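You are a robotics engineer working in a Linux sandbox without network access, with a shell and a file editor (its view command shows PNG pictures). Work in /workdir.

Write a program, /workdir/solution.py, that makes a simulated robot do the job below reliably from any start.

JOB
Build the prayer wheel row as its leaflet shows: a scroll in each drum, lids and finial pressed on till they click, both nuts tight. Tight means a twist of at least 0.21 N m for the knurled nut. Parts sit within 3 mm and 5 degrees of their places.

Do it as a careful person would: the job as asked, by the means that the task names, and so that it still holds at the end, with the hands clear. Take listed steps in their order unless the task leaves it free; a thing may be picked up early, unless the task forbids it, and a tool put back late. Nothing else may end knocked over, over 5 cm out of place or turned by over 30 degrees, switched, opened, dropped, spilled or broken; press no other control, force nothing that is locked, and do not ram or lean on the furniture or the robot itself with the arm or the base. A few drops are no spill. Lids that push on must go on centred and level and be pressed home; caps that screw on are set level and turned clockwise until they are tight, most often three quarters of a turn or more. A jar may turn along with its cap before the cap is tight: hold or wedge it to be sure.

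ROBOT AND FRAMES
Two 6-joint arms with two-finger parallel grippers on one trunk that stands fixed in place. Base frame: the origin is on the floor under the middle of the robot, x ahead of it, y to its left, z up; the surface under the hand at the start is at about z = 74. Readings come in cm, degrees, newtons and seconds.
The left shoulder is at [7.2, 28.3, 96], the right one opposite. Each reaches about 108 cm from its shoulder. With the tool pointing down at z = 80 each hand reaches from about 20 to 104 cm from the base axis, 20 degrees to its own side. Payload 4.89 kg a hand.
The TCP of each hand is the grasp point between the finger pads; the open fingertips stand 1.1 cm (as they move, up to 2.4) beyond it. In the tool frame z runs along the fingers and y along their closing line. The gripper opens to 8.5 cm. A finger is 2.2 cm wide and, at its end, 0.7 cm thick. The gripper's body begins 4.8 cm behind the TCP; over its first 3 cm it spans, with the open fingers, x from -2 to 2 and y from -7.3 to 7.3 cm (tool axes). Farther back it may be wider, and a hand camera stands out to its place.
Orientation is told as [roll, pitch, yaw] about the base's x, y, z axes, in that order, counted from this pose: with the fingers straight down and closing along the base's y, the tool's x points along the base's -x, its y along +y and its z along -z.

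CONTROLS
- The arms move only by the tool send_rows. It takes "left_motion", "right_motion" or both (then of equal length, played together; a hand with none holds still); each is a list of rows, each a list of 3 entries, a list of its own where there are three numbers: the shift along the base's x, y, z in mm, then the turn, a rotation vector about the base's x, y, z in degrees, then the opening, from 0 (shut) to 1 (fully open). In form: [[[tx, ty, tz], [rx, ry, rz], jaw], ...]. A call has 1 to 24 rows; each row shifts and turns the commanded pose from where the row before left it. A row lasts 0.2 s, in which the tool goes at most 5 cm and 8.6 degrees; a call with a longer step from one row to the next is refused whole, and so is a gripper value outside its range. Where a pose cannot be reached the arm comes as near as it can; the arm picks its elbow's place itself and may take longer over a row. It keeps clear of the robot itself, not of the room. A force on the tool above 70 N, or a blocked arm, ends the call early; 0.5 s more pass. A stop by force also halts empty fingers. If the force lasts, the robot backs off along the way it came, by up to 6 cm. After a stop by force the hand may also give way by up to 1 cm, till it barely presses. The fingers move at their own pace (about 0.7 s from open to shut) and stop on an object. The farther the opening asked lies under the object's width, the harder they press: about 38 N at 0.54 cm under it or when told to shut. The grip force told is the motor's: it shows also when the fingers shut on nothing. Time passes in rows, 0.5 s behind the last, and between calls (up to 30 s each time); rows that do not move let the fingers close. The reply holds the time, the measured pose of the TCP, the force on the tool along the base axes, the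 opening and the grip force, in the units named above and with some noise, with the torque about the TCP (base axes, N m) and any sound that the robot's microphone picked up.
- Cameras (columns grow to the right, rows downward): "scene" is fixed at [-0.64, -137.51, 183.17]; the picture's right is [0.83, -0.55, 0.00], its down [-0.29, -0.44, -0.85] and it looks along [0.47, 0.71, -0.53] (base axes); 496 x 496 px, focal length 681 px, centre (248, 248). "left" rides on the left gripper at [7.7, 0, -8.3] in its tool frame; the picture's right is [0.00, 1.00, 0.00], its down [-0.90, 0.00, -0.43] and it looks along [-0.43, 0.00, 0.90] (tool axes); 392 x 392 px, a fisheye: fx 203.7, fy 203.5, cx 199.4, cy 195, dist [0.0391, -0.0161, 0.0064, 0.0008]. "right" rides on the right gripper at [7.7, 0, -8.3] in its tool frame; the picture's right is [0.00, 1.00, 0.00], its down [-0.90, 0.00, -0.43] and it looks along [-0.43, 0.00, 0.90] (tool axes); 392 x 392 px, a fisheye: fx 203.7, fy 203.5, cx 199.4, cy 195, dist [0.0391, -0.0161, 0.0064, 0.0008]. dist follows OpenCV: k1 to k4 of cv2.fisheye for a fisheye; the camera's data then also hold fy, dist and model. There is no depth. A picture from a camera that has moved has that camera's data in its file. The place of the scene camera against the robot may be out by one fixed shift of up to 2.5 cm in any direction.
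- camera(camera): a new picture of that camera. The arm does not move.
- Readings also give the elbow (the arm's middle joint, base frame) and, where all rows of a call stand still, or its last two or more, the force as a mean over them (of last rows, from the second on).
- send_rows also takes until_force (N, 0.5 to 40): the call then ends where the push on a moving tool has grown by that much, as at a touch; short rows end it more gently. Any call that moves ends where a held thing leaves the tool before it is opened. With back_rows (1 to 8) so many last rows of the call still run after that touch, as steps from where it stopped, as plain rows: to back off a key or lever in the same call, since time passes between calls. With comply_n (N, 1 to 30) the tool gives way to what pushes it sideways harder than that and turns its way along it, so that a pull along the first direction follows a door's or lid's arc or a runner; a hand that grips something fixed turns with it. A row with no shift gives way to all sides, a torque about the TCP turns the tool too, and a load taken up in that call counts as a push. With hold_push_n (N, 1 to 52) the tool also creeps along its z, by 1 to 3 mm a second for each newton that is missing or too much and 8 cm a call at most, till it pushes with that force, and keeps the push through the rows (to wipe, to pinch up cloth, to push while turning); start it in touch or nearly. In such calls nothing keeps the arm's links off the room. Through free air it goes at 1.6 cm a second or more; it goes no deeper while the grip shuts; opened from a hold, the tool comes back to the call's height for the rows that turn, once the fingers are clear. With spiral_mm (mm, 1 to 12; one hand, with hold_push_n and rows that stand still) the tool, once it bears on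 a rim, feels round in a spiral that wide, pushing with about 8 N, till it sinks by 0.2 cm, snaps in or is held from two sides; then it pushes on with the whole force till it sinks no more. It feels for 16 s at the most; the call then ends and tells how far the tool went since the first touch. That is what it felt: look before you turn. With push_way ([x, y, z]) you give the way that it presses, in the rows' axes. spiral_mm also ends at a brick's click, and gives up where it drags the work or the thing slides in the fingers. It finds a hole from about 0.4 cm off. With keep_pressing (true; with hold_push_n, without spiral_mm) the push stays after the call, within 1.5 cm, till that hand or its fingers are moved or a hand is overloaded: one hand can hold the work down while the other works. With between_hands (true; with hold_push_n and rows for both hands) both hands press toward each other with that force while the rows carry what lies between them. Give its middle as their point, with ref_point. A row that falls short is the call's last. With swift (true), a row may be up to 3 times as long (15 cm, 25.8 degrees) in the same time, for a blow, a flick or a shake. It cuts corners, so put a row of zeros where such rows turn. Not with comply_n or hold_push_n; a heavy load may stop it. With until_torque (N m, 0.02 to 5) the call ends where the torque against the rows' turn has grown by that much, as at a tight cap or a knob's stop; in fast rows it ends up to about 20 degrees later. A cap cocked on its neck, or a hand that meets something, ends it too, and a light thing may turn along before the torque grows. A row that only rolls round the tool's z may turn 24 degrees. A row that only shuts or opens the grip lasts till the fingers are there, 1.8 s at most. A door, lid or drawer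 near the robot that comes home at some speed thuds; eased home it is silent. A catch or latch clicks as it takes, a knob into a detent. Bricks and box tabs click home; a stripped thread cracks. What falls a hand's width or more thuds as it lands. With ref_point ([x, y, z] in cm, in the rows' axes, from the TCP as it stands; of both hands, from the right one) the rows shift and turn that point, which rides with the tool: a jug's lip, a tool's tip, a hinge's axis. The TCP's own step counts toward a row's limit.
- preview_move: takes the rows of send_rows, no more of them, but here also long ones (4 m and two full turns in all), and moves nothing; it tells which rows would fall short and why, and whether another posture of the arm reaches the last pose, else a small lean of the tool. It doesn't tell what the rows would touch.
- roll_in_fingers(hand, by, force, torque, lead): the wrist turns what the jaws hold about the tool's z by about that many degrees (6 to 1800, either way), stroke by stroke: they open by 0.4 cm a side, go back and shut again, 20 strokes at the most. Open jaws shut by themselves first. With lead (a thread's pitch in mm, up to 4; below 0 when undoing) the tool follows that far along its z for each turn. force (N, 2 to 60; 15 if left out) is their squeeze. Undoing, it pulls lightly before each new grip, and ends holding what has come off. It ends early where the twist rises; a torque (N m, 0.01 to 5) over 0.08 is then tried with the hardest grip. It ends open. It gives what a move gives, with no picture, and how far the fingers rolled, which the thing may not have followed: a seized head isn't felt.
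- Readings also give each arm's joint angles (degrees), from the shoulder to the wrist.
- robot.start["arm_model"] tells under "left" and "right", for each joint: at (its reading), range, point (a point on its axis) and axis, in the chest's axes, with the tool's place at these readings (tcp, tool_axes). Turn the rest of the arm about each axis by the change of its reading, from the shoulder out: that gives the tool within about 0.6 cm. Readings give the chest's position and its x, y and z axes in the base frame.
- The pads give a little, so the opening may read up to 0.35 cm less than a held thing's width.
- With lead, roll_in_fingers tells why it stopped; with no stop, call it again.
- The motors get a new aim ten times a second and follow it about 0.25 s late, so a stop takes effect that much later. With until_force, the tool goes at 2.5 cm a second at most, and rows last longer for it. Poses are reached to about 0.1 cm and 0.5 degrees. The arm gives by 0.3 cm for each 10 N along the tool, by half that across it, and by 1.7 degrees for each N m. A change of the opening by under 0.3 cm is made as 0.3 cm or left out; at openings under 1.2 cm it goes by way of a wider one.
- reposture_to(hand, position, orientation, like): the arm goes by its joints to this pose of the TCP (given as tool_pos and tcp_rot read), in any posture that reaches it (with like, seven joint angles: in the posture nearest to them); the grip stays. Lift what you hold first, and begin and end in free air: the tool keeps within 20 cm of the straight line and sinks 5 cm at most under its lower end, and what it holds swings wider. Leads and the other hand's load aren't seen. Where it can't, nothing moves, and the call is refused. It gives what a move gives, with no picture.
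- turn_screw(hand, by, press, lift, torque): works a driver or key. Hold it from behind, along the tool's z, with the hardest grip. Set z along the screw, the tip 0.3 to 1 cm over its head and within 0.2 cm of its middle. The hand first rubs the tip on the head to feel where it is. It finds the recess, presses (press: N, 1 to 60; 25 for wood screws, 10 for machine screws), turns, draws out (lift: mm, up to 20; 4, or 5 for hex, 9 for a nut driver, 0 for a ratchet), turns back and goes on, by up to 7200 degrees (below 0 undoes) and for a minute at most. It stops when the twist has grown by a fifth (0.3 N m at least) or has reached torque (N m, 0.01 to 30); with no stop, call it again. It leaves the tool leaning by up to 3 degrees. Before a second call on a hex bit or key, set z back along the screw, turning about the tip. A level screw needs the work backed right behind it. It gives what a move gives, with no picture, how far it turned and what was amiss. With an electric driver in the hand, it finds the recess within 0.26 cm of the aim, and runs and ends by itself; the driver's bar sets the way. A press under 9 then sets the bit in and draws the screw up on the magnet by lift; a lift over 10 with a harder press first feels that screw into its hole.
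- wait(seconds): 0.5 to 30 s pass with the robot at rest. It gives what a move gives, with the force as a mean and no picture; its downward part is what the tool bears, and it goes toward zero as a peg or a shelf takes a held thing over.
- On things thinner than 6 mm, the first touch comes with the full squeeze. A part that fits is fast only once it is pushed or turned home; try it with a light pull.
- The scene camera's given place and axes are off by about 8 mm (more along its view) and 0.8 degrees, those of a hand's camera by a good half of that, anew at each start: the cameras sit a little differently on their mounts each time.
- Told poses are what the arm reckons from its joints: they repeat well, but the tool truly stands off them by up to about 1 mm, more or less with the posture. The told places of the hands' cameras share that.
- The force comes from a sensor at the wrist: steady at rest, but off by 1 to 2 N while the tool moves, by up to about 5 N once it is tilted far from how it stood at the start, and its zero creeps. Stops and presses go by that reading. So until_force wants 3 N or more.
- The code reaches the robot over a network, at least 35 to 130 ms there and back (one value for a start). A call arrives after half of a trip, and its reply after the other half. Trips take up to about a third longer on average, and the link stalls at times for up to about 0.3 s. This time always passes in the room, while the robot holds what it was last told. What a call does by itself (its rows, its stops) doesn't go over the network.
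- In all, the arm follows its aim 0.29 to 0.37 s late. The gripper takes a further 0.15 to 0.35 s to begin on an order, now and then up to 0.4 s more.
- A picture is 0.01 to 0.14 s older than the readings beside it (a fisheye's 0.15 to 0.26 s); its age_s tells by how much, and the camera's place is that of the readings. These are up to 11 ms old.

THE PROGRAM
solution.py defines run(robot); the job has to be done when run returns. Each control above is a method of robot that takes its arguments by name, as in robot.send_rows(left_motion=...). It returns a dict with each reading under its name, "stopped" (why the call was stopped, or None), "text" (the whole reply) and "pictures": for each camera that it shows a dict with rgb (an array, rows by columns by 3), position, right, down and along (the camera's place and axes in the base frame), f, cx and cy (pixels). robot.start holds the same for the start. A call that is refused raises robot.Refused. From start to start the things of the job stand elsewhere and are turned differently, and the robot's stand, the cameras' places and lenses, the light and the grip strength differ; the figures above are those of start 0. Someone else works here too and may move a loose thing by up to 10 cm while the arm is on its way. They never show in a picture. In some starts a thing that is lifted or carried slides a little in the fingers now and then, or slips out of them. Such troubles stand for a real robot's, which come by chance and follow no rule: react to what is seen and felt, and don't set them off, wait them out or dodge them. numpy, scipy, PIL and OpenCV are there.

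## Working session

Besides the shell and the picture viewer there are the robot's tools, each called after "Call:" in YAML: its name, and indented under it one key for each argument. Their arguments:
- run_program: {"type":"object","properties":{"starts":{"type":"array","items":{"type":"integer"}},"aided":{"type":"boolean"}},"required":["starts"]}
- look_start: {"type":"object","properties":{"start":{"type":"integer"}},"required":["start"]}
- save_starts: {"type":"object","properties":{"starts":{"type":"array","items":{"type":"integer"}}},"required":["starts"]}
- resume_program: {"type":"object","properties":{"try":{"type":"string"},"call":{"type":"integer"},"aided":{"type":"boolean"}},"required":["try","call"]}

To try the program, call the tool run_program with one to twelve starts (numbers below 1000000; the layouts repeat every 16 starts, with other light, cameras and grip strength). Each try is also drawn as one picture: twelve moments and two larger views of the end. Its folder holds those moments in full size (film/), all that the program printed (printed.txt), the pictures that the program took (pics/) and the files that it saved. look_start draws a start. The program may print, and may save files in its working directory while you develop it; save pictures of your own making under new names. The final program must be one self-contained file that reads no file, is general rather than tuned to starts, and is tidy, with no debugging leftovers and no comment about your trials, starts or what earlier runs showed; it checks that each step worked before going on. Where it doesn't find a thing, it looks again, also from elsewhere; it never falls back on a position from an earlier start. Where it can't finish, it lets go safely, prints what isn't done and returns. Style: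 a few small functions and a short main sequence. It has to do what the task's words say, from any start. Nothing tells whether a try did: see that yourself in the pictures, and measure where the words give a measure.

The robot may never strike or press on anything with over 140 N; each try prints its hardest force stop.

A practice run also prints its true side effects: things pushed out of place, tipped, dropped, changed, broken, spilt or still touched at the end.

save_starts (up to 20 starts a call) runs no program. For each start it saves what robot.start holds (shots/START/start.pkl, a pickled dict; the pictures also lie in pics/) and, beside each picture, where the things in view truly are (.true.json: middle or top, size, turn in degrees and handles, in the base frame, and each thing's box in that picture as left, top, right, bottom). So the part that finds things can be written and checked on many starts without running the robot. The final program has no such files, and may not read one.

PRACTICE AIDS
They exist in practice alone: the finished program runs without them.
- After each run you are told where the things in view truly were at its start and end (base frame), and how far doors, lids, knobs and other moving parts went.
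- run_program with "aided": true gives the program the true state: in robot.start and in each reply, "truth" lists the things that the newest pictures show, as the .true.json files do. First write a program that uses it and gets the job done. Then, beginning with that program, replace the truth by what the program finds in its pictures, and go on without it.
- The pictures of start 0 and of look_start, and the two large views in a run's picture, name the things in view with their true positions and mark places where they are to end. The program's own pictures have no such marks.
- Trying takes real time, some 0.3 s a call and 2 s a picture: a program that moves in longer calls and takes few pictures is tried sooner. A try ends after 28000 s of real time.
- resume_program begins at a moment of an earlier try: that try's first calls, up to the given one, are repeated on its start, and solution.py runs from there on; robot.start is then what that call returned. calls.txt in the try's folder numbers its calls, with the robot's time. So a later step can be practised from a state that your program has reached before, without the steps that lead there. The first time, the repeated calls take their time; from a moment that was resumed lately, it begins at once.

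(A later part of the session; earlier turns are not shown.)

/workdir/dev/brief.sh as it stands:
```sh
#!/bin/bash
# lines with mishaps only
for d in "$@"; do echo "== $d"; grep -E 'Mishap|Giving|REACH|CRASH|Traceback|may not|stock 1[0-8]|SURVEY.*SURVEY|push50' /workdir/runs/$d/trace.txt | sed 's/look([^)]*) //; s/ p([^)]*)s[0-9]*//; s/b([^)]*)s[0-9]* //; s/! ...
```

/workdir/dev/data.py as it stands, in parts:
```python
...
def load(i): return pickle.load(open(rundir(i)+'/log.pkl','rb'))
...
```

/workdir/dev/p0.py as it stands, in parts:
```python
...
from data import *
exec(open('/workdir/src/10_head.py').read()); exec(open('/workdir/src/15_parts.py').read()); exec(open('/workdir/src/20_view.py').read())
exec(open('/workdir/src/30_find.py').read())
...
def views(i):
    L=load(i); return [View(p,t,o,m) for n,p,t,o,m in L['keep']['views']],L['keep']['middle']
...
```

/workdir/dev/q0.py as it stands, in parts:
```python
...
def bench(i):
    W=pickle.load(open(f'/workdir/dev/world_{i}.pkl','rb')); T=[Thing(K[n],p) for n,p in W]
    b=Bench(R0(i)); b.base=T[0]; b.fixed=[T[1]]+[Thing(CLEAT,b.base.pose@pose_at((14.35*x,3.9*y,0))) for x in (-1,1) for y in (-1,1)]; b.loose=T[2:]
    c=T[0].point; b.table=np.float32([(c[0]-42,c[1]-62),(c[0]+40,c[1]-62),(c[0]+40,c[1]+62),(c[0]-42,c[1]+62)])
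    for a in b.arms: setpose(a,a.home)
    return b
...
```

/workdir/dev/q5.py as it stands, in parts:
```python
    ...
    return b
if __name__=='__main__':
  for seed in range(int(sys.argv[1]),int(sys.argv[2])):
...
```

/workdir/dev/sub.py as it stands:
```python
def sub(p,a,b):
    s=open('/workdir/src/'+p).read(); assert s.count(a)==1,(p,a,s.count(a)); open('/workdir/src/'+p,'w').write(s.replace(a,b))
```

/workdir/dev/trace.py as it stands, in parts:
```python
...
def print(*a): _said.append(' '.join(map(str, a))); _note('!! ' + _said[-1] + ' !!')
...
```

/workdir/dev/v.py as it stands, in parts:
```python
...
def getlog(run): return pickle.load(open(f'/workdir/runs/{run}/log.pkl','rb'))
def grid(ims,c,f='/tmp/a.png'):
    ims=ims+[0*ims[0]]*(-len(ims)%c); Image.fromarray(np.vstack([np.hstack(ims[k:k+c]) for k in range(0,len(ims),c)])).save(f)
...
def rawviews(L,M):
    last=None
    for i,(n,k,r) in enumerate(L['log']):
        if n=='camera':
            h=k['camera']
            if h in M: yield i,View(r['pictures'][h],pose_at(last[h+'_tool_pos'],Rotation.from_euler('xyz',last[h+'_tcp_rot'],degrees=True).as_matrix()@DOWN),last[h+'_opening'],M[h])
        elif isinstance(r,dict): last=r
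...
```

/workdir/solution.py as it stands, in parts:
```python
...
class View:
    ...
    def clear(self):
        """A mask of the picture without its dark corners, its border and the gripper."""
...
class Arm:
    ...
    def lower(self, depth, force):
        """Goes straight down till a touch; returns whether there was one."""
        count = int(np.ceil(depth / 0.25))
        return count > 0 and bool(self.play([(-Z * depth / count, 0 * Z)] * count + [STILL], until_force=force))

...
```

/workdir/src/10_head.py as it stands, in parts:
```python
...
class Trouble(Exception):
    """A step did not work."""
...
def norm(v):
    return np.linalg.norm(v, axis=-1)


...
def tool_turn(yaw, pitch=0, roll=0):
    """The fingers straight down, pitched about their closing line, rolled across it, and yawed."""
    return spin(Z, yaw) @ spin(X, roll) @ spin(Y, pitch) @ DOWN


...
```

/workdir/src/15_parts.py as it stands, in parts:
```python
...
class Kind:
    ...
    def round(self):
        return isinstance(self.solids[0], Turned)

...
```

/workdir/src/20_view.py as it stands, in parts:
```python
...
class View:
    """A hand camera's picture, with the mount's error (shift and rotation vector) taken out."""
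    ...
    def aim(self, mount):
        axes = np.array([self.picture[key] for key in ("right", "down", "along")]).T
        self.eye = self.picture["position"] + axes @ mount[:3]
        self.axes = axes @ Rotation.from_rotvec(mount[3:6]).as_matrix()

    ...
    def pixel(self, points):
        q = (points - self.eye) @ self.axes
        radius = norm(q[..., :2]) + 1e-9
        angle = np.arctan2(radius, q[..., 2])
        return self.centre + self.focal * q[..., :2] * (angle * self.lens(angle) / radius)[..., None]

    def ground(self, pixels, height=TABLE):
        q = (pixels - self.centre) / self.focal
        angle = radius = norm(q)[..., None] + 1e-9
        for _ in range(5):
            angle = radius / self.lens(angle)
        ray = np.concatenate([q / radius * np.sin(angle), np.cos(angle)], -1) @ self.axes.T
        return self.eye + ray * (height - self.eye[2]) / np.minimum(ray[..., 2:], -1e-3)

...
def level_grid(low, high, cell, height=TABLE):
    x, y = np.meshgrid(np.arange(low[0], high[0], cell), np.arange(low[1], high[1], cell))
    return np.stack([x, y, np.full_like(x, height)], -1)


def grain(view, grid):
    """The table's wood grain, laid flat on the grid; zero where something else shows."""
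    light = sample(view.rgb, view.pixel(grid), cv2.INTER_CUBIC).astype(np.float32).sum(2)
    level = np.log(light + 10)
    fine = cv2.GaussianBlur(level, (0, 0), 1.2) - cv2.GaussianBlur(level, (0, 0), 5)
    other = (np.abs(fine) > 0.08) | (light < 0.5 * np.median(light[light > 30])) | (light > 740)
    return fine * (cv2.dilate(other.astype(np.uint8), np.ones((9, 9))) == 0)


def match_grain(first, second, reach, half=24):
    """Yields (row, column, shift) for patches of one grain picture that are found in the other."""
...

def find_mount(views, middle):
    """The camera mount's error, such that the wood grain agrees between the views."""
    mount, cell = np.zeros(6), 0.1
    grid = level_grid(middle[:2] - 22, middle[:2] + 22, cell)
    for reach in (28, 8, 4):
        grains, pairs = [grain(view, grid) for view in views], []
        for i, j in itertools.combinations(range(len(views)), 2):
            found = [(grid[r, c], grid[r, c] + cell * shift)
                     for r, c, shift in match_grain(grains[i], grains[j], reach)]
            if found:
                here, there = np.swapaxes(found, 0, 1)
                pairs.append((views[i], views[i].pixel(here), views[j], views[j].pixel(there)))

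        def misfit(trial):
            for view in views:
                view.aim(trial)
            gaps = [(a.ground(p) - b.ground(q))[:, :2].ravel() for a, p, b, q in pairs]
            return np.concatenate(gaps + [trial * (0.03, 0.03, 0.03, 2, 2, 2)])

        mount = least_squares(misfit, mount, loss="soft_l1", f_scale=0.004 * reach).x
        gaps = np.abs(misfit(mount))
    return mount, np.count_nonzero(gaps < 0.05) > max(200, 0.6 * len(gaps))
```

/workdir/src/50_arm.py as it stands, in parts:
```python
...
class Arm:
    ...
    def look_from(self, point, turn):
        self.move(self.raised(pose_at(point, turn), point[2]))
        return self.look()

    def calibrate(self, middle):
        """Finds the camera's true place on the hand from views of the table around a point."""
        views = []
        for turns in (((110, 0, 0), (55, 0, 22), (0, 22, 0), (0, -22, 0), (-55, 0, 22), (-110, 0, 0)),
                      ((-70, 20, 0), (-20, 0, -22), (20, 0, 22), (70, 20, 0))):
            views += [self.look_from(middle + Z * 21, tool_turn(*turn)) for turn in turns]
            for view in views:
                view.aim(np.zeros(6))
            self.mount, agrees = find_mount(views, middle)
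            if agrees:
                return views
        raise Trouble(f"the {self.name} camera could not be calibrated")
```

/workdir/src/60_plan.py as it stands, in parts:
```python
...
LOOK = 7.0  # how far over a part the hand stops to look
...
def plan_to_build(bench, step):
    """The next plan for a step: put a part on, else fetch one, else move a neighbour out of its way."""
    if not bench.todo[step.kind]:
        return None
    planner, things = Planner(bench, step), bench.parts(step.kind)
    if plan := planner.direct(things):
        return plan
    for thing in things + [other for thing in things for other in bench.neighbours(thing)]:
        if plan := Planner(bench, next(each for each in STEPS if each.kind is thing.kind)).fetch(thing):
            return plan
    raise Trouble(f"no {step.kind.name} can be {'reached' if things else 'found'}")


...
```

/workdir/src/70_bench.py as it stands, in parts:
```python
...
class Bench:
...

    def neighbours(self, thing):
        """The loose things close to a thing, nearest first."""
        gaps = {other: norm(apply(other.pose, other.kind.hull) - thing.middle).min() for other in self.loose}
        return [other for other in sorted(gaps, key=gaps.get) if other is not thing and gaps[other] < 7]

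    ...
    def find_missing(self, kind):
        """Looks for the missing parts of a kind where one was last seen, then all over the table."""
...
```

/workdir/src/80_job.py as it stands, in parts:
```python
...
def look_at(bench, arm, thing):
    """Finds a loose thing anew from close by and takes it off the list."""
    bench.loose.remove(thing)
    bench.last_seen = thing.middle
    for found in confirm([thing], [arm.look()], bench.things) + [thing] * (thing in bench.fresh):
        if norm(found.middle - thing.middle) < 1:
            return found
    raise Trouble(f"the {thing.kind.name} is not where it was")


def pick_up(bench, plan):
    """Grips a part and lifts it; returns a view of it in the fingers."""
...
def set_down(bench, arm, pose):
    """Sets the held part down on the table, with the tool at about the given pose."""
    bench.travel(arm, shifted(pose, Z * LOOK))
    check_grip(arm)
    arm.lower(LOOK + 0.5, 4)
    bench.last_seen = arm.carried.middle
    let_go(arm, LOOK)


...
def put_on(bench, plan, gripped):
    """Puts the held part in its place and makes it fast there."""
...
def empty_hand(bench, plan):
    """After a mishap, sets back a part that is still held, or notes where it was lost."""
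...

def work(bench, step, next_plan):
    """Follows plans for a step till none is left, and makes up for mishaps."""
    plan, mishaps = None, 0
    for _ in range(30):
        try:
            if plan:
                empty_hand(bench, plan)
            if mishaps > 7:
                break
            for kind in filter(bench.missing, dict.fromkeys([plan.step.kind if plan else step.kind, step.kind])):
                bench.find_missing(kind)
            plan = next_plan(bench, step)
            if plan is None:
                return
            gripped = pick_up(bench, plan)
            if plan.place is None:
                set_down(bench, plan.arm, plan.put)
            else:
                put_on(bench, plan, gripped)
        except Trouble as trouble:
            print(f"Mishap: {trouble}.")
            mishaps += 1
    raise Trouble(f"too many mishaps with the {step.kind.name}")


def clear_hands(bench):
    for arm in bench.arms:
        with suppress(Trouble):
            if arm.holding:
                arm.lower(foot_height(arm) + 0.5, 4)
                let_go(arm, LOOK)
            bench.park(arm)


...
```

View /tmp/a.png

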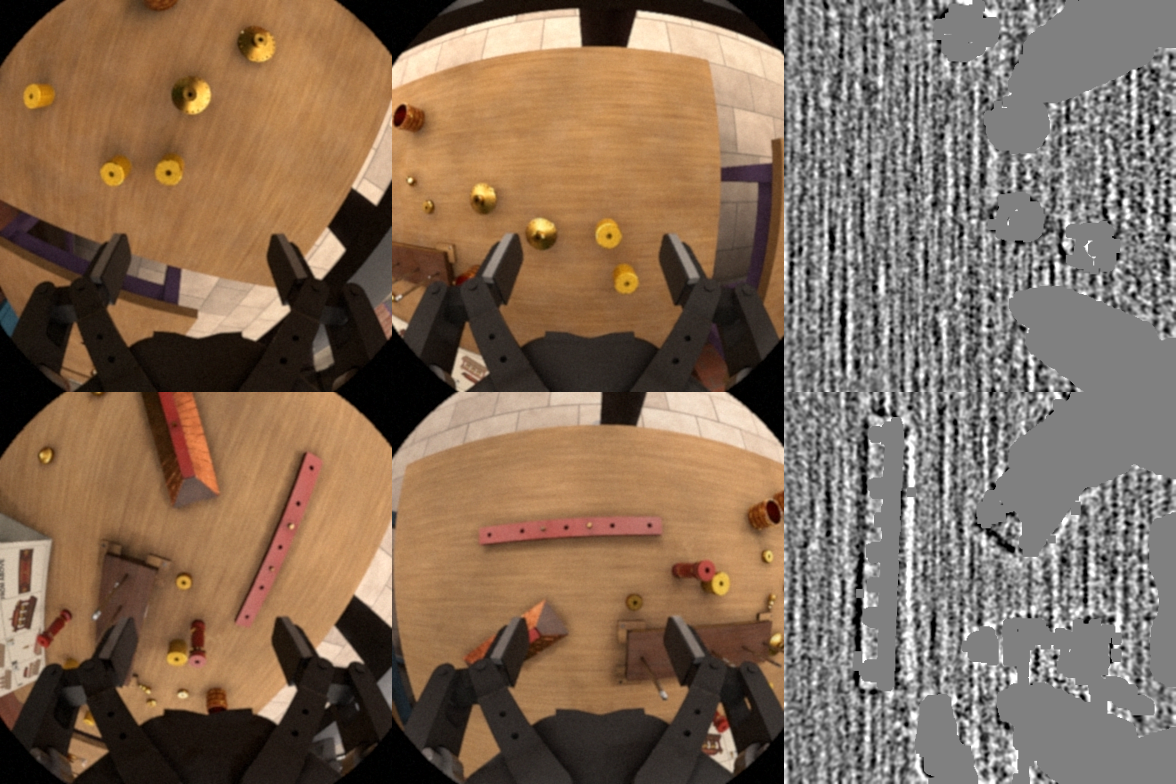

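```bash
cd /workdir/dev && cat > c1.py <<'E'
from rp import *
import os
def calviews():
    f='/workdir/dev/calviews.pkl'
    if not os.path.exists(f):
        out={}
        for d in sorted(glob.glob('/workdir/runs/02[012]_start*')):
            run=d.split('/')[-1]; L=getlog(run)
            for h in ('left','right'):
                V=[v for i,v in rawviews(L,{h:np.zeros(6)}) if i<60]
                V=[v for v in V if V and norm(v.tool[:3,3]-V[0].tool[:3,3])<9 and abs(v.tool[2,3]-95)<1]
                if len(V)>=6: out[run[9:],h[0]]=[(v.picture,v.tool,v.opening) for v in V]
        pickle.dump(out,open(f,'wb'))
    return {k:[View(*a,np.zeros(6)) for a in V] for k,V in pickle.load(open(f,'rb')).items()}
def variant(**subs):
    s=open('/workdir/src/20_view.py').read(); s=s[s.index('def grain'):]
    for a,b in subs.get('r',()): assert a in s,a; s=s.replace(a,b)
    s=s.replace("return mount, np.count_nonzero(gaps < 0.05) > max(200, 0.6 * len(gaps))","return mount, gaps")
    G=dict(globals()); exec(s,G); return G['find_mount']
if __name__=='__main__':
    C=calviews(); f=variant(); out=[]
    for k,V in C.items():
        mid=np.mean([v.tool[:3,3] for v in V],0); m,g=f(V[:6],mid)
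        noise=np.median(np.abs(cv2.Laplacian(V[2].rgb[40:200,100:300].astype(np.float32).mean(2),-1)))
        out.append((int((g<.05).sum()),len(g),k,len(V),round(float(noise),1)))
    for o in sorted(out)[:12]+sorted(out)[::8]: print(o)
E
OMP_NUM_THREADS=1 python c1.py
```

```text
(410, 718, ('85', 'r'), 10, 4.3)
(621, 892, ('52', 'r'), 6, 4.0)
(722, 1102, ('74', 'r'), 6, 2.3)
(732, 1200, ('49', 'r'), 6, 4.3)
(753, 984, ('56', 'r'), 6, 4.0)
(760, 830, ('95', 'r'), 6, 2.7)
(778, 1216, ('95', 'l'), 6, 4.7)
(895, 1290, ('98', 'l'), 6, 4.0)
(915, 1264, ('61', 'r'), 6, 4.0)
(931, 1334, ('42', 'r'), 6, 3.3)
(934, 1252, ('67', 'r'), 6, 6.3)
(987, 1400, ('56', 'l'), 6, 5.0)
(410, 718, ('85', 'r'), 10, 4.3)
(915, 1264, ('61', 'r'), 6, 4.0)
(1036, 1420, ('85', 'l'), 6, 4.0)
(1181, 1288, ('32', 'r'), 6, 3.3)
(1352, 1426, ('69', 'l'), 6, 3.3)
(1495, 2060, ('48', 'l'), 6, 3.7)
(1687, 1766, ('91', 'r'), 6, 3.3)
```

```bash
cd /workdir/dev && cat > c2.py <<'E'
from c1 import *
C=calviews(); f=variant()
L=getlog('022_start79'); C['79','l']=[v for i,v in rawviews(L,{'left':np.zeros(6)})]; print([v.tool[:3,3].round(1).tolist() for v in C['79','l']][:3])
for k in (('79','l'),('85','r'),('49','r'),('95','l'),('95','r'),('69','l')):
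    V=C[k]; mid=np.mean([v.tool[:3,3] for v in V],0)
    for sub in (V[:6],V):
        for v in V: v.aim(np.zeros(6))
        m,g=f(sub,mid); print(k,len(sub),m[:3].round(2),np.degrees(m[3:]).round(2),len(g),np.percentile(g,[25,50,75,90]).round(3))
E
OMP_NUM_THREADS=1 python c2.py; python - <<'E'
import pickle
for r in ('022_start79','022_start85','022_start69','021_start49'):
    L=pickle.load(open(f'/workdir/runs/{r}/log.pkl','rb'))['log']
    for h in ('left','right'):
        p=[x[2]['pictures'][h] for x in L if x[0]=='camera' and x[1]['camera']==h]
        if p: print(r,h,{k:p[0][k] for k in ('f','fy','cx','cy','dist')},[q['age_s'] for q in p[:6]])
E
```

```text
[[55.5, -5.0, 94.9], [55.6, -4.9, 95.0], [55.5, -5.0, 95.1]]
('79', 'l') 6 [ 0.1  -0.23 -0.03] [-0.53 -0.22  0.01] 1904 [0.019 0.041 0.075 0.129]
('79', 'l') 10 [ 0.13 -0.23 -0.06] [-0.54 -0.22 -0.1 ] 5738 [0.018 0.039 0.074 0.12 ]
('85', 'r') 6 [-0.18  0.26 -0.25] [-0.39 -0.38  0.11] 718 [0.015 0.038 0.1   0.202]
('85', 'r') 10 [-0.18  0.29 -0.24] [-0.36 -0.4   0.18] 2420 [0.016 0.039 0.095 0.184]
('49', 'r') 6 [-0.35  0.34  0.19] [0.14 0.56 0.33] 1200 [0.014 0.034 0.088 0.179]
('49', 'r') 6 [-0.35  0.34  0.19] [0.14 0.56 0.33] 1200 [0.014 0.034 0.088 0.179]
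('95', 'l') 6 [-0.15 -0.05  0.35] [-0.58 -0.1   0.08] 1216 [0.011 0.027 0.078 0.173]
('95', 'l') 6 [-0.15 -0.05  0.35] [-0.58 -0.1   0.08] 1216 [0.011 0.027 0.078 0.173]
('95', 'r') 6 [ 0.18 -0.21  0.1 ] [-0.17  0.64 -0.23] 830 [0.008 0.016 0.03  0.047]
('95', 'r') 6 [ 0.18 -0.21  0.1 ] [-0.17  0.64 -0.23] 830 [0.008 0.016 0.03  0.047]
('69', 'l') 6 [-0.31  0.19 -0.04] [-0.25 -0.2  -0.16] 1426 [0.006 0.013 0.023 0.038]
('69', 'l') 6 [-0.31  0.19 -0.04] [-0.25 -0.2  -0.16] 1426 [0.006 0.013 0.023 0.038]
022_start79 left {'f': 203.7, 'fy': 203.5, 'cx': 199.4, 'cy': 195.0, 'dist': array([ 0.0391, -0.0161,  0.0064,  0.0008])} [0.206, 0.227, 0.215, 0.237, 0.214, 0.212]
022_start85 left {'f': 203.7, 'fy': 203.5, 'cx': 199.4, 'cy': 195.0, 'dist': array([ 0.0391, -0.0161,  0.0064,  0.0008])} [0.209, 0.208, 0.207, 0.217, 0.216, 0.192]
022_start85 right {'f': 203.7, 'fy': 203.5, 'cx': 199.4, 'cy': 195.0, 'dist': array([ 0.0391, -0.0161,  0.0064,  0.0008])} [0.231, 0.23, 0.206, 0.206, 0.215, 0.224]
022_start69 left {'f': 203.7, 'fy': 203.5, 'cx': 199.4, 'cy': 195.0, 'dist': array([ 0.0391, -0.0161,  0.0064,  0.0008])} [0.164, 0.17, 0.156, 0.161, 0.157, 0.176]
022_start69 right {'f': 203.7, 'fy': 203.5, 'cx': 199.4, 'cy': 195.0, 'dist': array([ 0.0391, -0.0161,  0.0064,  0.0008])} [0.179, 0.185, 0.191, 0.186, 0.192, 0.188]
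021_start49 left {'f': 203.7, 'fy': 203.5, 'cx': 199.4, 'cy': 195.0, 'dist': array([ 0.0391, -0.0161,  0.0064,  0.0008])} [0.174, 0.17, 0.179, 0.154, 0.186, 0.182]
021_start49 right {'f': 203.7, 'fy': 203.5, 'cx': 199.4, 'cy': 195.0, 'dist': array([ 0.0391, -0.0161,  0.0064,  0.0008])} [0.186, 0.172, 0.191, 0.2, 0.196, 0.172]
```

```bash
cd /workdir/dev && cat > c3.py <<'E'
from c1 import *
C=calviews(); f=variant()
L=getlog('022_start79'); C['79','l']=[v for i,v in rawviews(L,{'left':np.zeros(6)})]
ims=[]
for k in (('79','l'),('85','r'),('49','r'),('95','l'),('69','l'),('52','r')):
    V=C[k][:6]; mid=np.mean([v.tool[:3,3] for v in V],0); m,g=f(V,mid); g=g[:-6].reshape(-1,2)
    print(k,'x',np.percentile(g[:,0],[50,90]).round(3),'y',np.percentile(g[:,1],[50,90]).round(3))
    gr=level_grid(mid[:2]-22,mid[:2]+22,0.1); G=[grain(v,gr) for v in V]; im=np.full((440,440,3),255,np.uint8)
    for n,(i,j) in enumerate(itertools.combinations(range(6),2)):
        F=list(match_grain(G[i],G[j],4))
        for r,c,s in F: cv2.line(im,(c+n%4*3,r+n//4*3),(int(c+n%4*3+s[0]*10),int(r+n//4*3+s[1]*10)),[(255,0,0),(0,160,0),(0,0,255),(0,0,0),(200,0,200)][i],1)
    ims.append(im)
grid(ims,3)
E
OMP_NUM_THREADS=1 python c3.py
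```

```text
('79', 'l') x [0.029 0.069] y [0.065 0.166]
('85', 'r') x [0.017 0.052] y [0.103 0.253]
('49', 'r') x [0.018 0.046] y [0.088 0.237]
('95', 'l') x [0.014 0.037] y [0.078 0.219]
('69', 'l') x [0.009 0.027] y [0.018 0.05 ]
('52', 'r') x [0.014 0.037] y [0.058 0.161]
```

View /tmp/a.png

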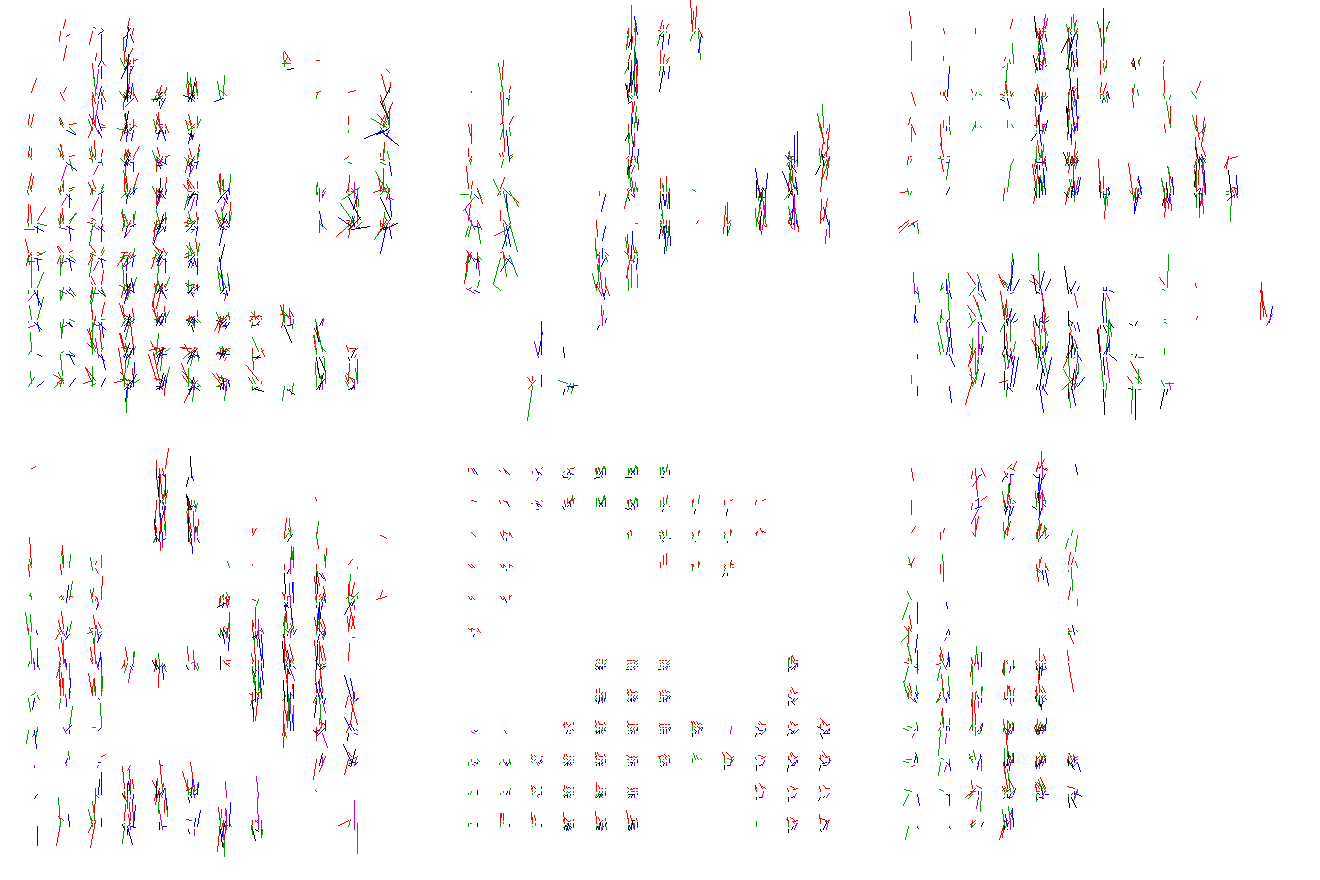

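```bash
cd /workdir/dev && cat > c4.py <<'E'
from c1 import *
C=calviews(); rng=np.random.default_rng(0)
L=getlog('022_start79'); C['79','l']=[v for i,v in rawviews(L,{'left':np.zeros(6)})]
VAR={'now':variant(),'soft':variant(r=[('(0, 0), 1.2)','(0, 0), 1.6)'),('best > 0.6','best > 0.5')])}
f=VAR[sys.argv[1]]
def err(v,m,m0):
    P=v.eye+v.axes[:,2]*18; Q=P+np.array([(0,0,0),(5,0,0),(0,5,0)]); v.aim(m0); px=v.pixel(Q); v.aim(m); return norm(v.ground(px,Q[0,2])-Q).max()
for k in (('79','l'),('85','r'),('49','r'),('95','l'),('69','l'),('67','r'),('91','r')):
    V=C[k][:6]; mid=np.mean([v.tool[:3,3] for v in V],0)
    for v in V: v.aim(np.zeros(6))
    m0,g=VAR['now'](V,mid); out=[]
    for s,gain in ((0,1),(4,1),(7,1),(3,0.5)):
        W=[View({**v.picture,'rgb':np.uint8(np.clip(v.rgb*gain+rng.normal(0,s,v.rgb.shape[:2])[...,None],0,255))},v.tool,v.opening,np.zeros(6)) for v in V]
        m,g=f(W,mid); out.append(f'{len(g):5d} {np.mean(g<.05):.2f} e{err(W[2],m,m0):.2f}')
    print(sys.argv[1],k,' | '.join(out),flush=True)
E
export OMP_NUM_THREADS=1; python c4.py now > /tmp/o1 & python c4.py soft > /tmp/o2; wait; cat /tmp/o1 /tmp/o2
```

```text
now ('79', 'l')  1904 0.57 e0.00 |   332 0.51 e0.05 |     8 1.00 e0.12 |    16 0.69 e0.61
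now ('85', 'r')   730 0.57 e0.00 |    20 0.80 e0.17 |     6 1.00 e0.55 |     8 1.00 e0.49
now ('49', 'r')  1200 0.61 e0.00 |    48 0.69 e0.11 |     6 1.00 e0.39 |     6 1.00 e0.39
now ('95', 'l')  1216 0.64 e0.00 |    58 0.64 e0.04 |     6 1.00 e0.32 |     6 1.00 e0.32
now ('69', 'l')  1426 0.95 e0.00 |  1112 0.84 e0.00 |    32 0.84 e0.02 |   242 0.77 e0.01
now ('67', 'r')  1252 0.75 e0.00 |   198 0.76 e0.02 |     6 1.00 e0.76 |     6 1.00 e0.76
now ('91', 'r')  1766 0.96 e0.00 |  1528 0.82 e0.01 |    66 0.79 e0.04 |   310 0.74 e0.01
soft ('79', 'l')  2184 0.56 e0.01 |  1564 0.47 e0.02 |   374 0.50 e0.04 |   772 0.47 e0.03
soft ('85', 'r')  1038 0.56 e0.01 |   640 0.49 e0.02 |    92 0.52 e0.10 |   258 0.54 e0.06
soft ('49', 'r')  1800 0.59 e0.01 |   896 0.57 e0.02 |    88 0.60 e0.06 |   254 0.54 e0.02
soft ('95', 'l')  1844 0.63 e0.01 |  1026 0.58 e0.02 |   122 0.56 e0.12 |   274 0.58 e0.03
soft ('69', 'l')  1436 0.94 e0.00 |  1416 0.81 e0.01 |   844 0.70 e0.01 |  1148 0.71 e0.01
soft ('67', 'r')  1452 0.71 e0.00 |  1252 0.64 e0.01 |   338 0.60 e0.04 |   674 0.62 e0.02
soft ('91', 'r')  1808 0.94 e0.00 |  1776 0.79 e0.01 |  1316 0.64 e0.01 |  1610 0.68 e0.00
```

```bash
cd /workdir/dev && python - <<'E'
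from sub import sub
sub('20_view.py','cv2.GaussianBlur(level, (0, 0), 1.2) - cv2.GaussianBlur(level, (0, 0), 5)','cv2.GaussianBlur(level, (0, 0), 1.8) - cv2.GaussianBlur(level, (0, 0), 5)')
sub('20_view.py','best > 0.6','best > 0.45')
sub('20_view.py','''    """The camera mount's error, such that the wood grain agrees between the views."""''','''    """The camera mount's error, such that the wood grain agrees between the views, and in how many places."""''')
sub('20_view.py','''        gaps = np.abs(misfit(mount))
    return mount, np.count_nonzero(gaps < 0.05) > max(200, 0.6 * len(gaps))''','''        agrees = np.abs(misfit(mount)) < 0.05
    return mount, agrees.sum() if agrees.mean() > 0.3 else 0''')
s=open('/workdir/src/50_arm.py').read(); a=s.index('        views = []\n        for turns in'); b=s.index('        raise Trouble(f"the {self.name} camera')
s=s[:a]+'''        views, around = [], ((110, 0, 0), (55, 0, 22), (0, 22, 0), (0, -22, 0), (-55, 0, 22), (-110, 0, 0))
        between = ((-70, 20, 0), (-20, 0, -22), (20, 0, 22), (70, 20, 0))
        for back, turns, enough in ((0, around, 700), (0, between, 400), (10, around, 150)):
            views += [self.look_from(middle + (-back, 0, 21), tool_turn(*turn)) for turn in turns]
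            for view in views:
                view.aim(np.zeros(6))
            self.mount, agreement = find_mount(views, middle)
            if agreement > enough:
                return views
'''+s[b:]
open('/workdir/src/50_arm.py','w').write(s)
s=open('c1.py').read().replace('"return mount, np.count_nonzero(gaps < 0.05) > max(200, 0.6 * len(gaps))","return mount, gaps"','"return mount, agrees.sum() if agrees.mean() > 0.3 else 0","return mount, np.abs(misfit(mount))"'); open('c1.py','w').write(s)
s=open('c4.py').read().replace("""variant(r=[('(0, 0), 1.2)','(0, 0), 1.6)'),('best > 0.6','best > 0.5')])""","None"); open('c4.py','w').write(s)
E
cat > c5.py <<'E'
from c1 import *
C=calviews(); f=variant(); old=variant(r=[('(0, 0), 1.8)','(0, 0), 1.2)'),('best > 0.45','best > 0.6')]); out=[]
def err(v,m,m0):
    P=v.eye+v.axes[:,2]*18; Q=P+np.array([(0,0,0),(5,0,0),(0,5,0)]); v.aim(m0); px=v.pixel(Q); v.aim(m); return norm(v.ground(px,Q[0,2])-Q).max()
for k,V in C.items():
    V=V[:6]; mid=np.mean([v.tool[:3,3] for v in V],0); m0,_=old(V,mid)
    for v in V: v.aim(np.zeros(6))
    m,g=f(V,mid); out.append((int((g<.05).sum()),np.mean(g<.05),err(V[2],m,m0)))
print(len(out),np.percentile(out,[0,10,50,90,100],axis=0).round(3))
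E
export OMP_NUM_THREADS=1; python c4.py now > /tmp/o1 & python c5.py > /tmp/o2; wait; cat /tmp/o1 /tmp/o2; ./brief.sh $(cd ../runs; ls -d 022_* | grep -v '79\|85') | cut -c1-210
```

```text
now ('79', 'l')  2244 0.56 e0.00 |  1854 0.48 e0.01 |   924 0.45 e0.02 |  1338 0.45 e0.01
now ('85', 'r')  1088 0.54 e0.00 |   838 0.48 e0.01 |   328 0.49 e0.02 |   564 0.47 e0.02
now ('49', 'r')  1886 0.59 e0.00 |  1300 0.54 e0.02 |   396 0.49 e0.01 |   622 0.46 e0.02
now ('95', 'l')  1984 0.62 e0.00 |  1504 0.56 e0.02 |   504 0.50 e0.06 |   818 0.52 e0.03
now ('69', 'l')  1442 0.93 e0.00 |  1428 0.81 e0.01 |  1182 0.66 e0.00 |  1340 0.69 e0.01
now ('67', 'r')  1488 0.69 e0.00 |  1442 0.62 e0.01 |   790 0.56 e0.03 |  1044 0.56 e0.02
now ('91', 'r')  1834 0.92 e0.00 |  1822 0.78 e0.00 |  1624 0.61 e0.02 |  1744 0.66 e0.00
55 [[5.8300e+02 5.3600e-01 0.0000e+00]
 [9.5500e+02 6.4700e-01 1.0000e-03]
 [1.2720e+03 7.6700e-01 3.0000e-03]
 [1.6902e+03 8.9300e-01 7.0000e-03]
 [1.9210e+03 9.2900e-01 1.3000e-02]]
== 022_start65
SURVEY SURVEY stock 19/19 base (82.97,7.86) 89.9 
#402 nut/0 r lean0 (93,-20)->lean0(58,1) the nut is not where it was! INSPECT(93,-20)=nut/0(93.3,-19.7) 
== 022_start67
#288 lid/0 l lean0 (78,22)->0 g1.72 <LEFT> !stop INSPECT(78,22)=lid/0(77.1,23.3) 
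#411 nut/0 r lean0 (91,-10)->lean0(67,1) g2.89 <thud> <LEFT> !stop INSPECT(68,0)=nut/0(71.3,-1.4) 
#454 roof/0 r lean0 (88,-30)->0 g1.60 <thud> <LEFT> !stop INSPECT(77,-2)=roof/0(70.2,-2.2) 
== 022_start69
#144 drum/0 l lean0 (58,20)->7.0 the drum is not where it was! INSPECT(58,20)=drum/0(52.6,16.7) 
== 022_start74
#168 drum/0 l lean24u (97,16)->-7.0 g5.04 <thud> <LEFT> !stop INSPECT(93,7)=drum/90(98.5,19.2) 
#405 post/0 r lean8u (95,-44)->12.8 g2.65 <thud> <LEFT> !stop INSPECT(93,-37) SURVEY INSPECT(95,-54)=post/90(95.2,-53.8) 
#582 roof/0 r lean0 (78,-41)->0 g1.60 the roof has slid in the fingers! T1.27 INSPECT(78,-41)=roof/0(77.8,-41.2) 
#607 roof/0 r lean0 (78,-41)->0 g1.60 <thud> <LEFT> !stop INSPECT(66,-37)=roof/0(65.9,-39.0) 
#627 roof/0 r lean0 (66,-39)->0 g1.60 <LEFT> !stop INSPECT(66,-39)=roof/0(65.5,-39.2) 
#646 roof/0 r lean0 (65,-39)->0 g1.60 <LEFT> !stop INSPECT(66,-39)=roof/0(65.8,-39.1) 
== 022_start75
#286 post/0 l lean0 (64,1)->12.8 g2.44 the post has slid in the fingers! v-0.48 INSPECT(64,1)=post/0(64.0,1.4) 
== 022_start90
== 022_start91
#283 post/0 l lean0 (64,1)->12.8 g2.48 the post has slid in the fingers! T0.55 INSPECT(64,1)=post/0(64.1,1.3) 
#415 nut/0 r lean4u (94,-18)->lean4u(61,1) g2.89 <thud> <LEFT> !stop INSPECT(91,-16)=nut/0(94.1,-17.4) 
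#438 nut/0 r lean4u (94,-17)->lean4u(61,1) g2.69 <LEFT> !stop INSPECT(93,-17)=nut/0(93.8,-17.4) 
== 022_start95
== 022_start96
#71 collar/0 l lean0 (83,22)->0 g0.00 the collar was not gripped! INSPECT(83,22)=collar/0(83.5,31.5) 
== 022_start98
#111 collar/0 l lean8u (75,22)->-7.0 g2.80 <LEFT> !stop INSPECT(75,22)=collar/0(76.0,24.9) 
#181 drum/0 l lean0 (90,58)->-7.0 the drum was not gripped! INSPECT(90,58)=drum/0(88.1,52.9) 
#416 nut/0 r lean0 (91,-40)->-12.8 g2.87 <LEFT> !stop INSPECT(91,-40)=nut/0(90.9,-38.9) 
#458 roof/0 r lean16u (82,-22)->0 g1.61 <thud> <LEFT> !stop INSPECT(71,-11)=roof/0(74.2,-16.1) 
#479 roof/0 l lean0 (74,-16)->0 g1.61 <LEFT> !stop INSPECT(74,-16)=roof/0(74.2,-16.3) 
```

```bash
cd /workdir/dev && python - <<'E'
from sub import sub
s=open('/workdir/src/80_job.py').read(); a=s.index('def work('); b=s.index('def clear_hands')
s=s[:a]+'''def next_plan(bench, step, make_plan, last):
    """Clears up after the last plan, looks for what is missing, and plans anew."""
    for _ in range(3):
        try:
            if last:
                empty_hand(bench, last)
            for kind in filter(bench.missing, dict.fromkeys([(last.step if last else step).kind, step.kind])):
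                bench.find_missing(kind)
            return make_plan(bench, step)
        except Trouble as trouble:
            print(f"Mishap: {trouble}.")
    raise Trouble(f"there is no way on with the {step.kind.name}")


def work(bench, step, make_plan):
    """Follows plans for a step till none is left."""
    plan = None
    for _ in range(24):
        plan = next_plan(bench, step, make_plan, plan)
        if plan is None:
            return
        try:
            gripped = pick_up(bench, plan)
            if plan.place is None:
                set_down(bench, plan.arm, plan.put)
            else:
                put_on(bench, plan, gripped)
        except Trouble as trouble:
            print(f"Mishap: {trouble}.")
    raise Trouble(f"there were too many mishaps with the {step.kind.name}")


'''+s[b:]
open('/workdir/src/80_job.py','w').write(s)
sub('80_job.py','arm.lower(LOOK + 0.5, 4)','arm.lower(LOOK + 1.5, 4)')
sub('60_plan.py','''    raise Trouble(f"no {step.kind.name} can be {'reached' if things else 'found'}")''','''    for thing in things:
        bench.forget(thing)
    bench.failed.clear()
    raise Trouble(f"no {step.kind.name} can be {'reached' if things else 'found'}")''')
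sub('70_bench.py','''    def neighbours(self, thing):''','''    def forget(self, thing):
        self.loose.remove(thing)
        self.last_seen = thing.middle

    def neighbours(self, thing):''')
sub('80_job.py','''    bench.loose.remove(thing)
    bench.last_seen = thing.middle
''','''    bench.forget(thing)
''')
E
cd ..; ./build.sh; awk 'length>120{print FILENAME":"FNR}' solution.py; sed -n '/^def work/,$p' solution.py | tail -32; grep -n -i -E 'trial|start [0-9]|debug|truth|open\(|pickle|earlier run' solution.py; rm -f runs/022_*/pics/*; cp solution.py /tmp/clean_023.py
```

```text
1417 solution.py
        try:
            gripped = pick_up(bench, plan)
            if plan.place is None:
                set_down(bench, plan.arm, plan.put)
            else:
                put_on(bench, plan, gripped)
        except Trouble as trouble:
            print(f"Mishap: {trouble}.")
    raise Trouble(f"there were too many mishaps with the {step.kind.name}")


def clear_hands(bench):
    for arm in bench.arms:
        with suppress(Trouble):
            if arm.holding:
                arm.lower(foot_height(arm) + 0.5, 4)
                let_go(arm, LOOK)
            bench.park(arm)


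def run(robot):
    bench = Bench(robot)
    try:
        bench.take_stock()
        work(bench, STEPS[-1], plan_to_lay_out)
        for step in STEPS:
            work(bench, step, plan_to_build)
    except Trouble as trouble:
        print(f"Giving up: {trouble}.")
    clear_hands(bench)
    left = [f"{len(places)} x {kind.name} not put on" for kind, places in bench.todo.items() if places] + bench.doubts
    print("Not done: " + "; ".join(left) + "." if left else "The prayer wheel row is built.")
452:        def misfit(trial):
454:                view.aim(trial)
456:            return np.concatenate(gaps + [trial * (0.03, 0.03, 0.03, 2, 2, 2)])
```

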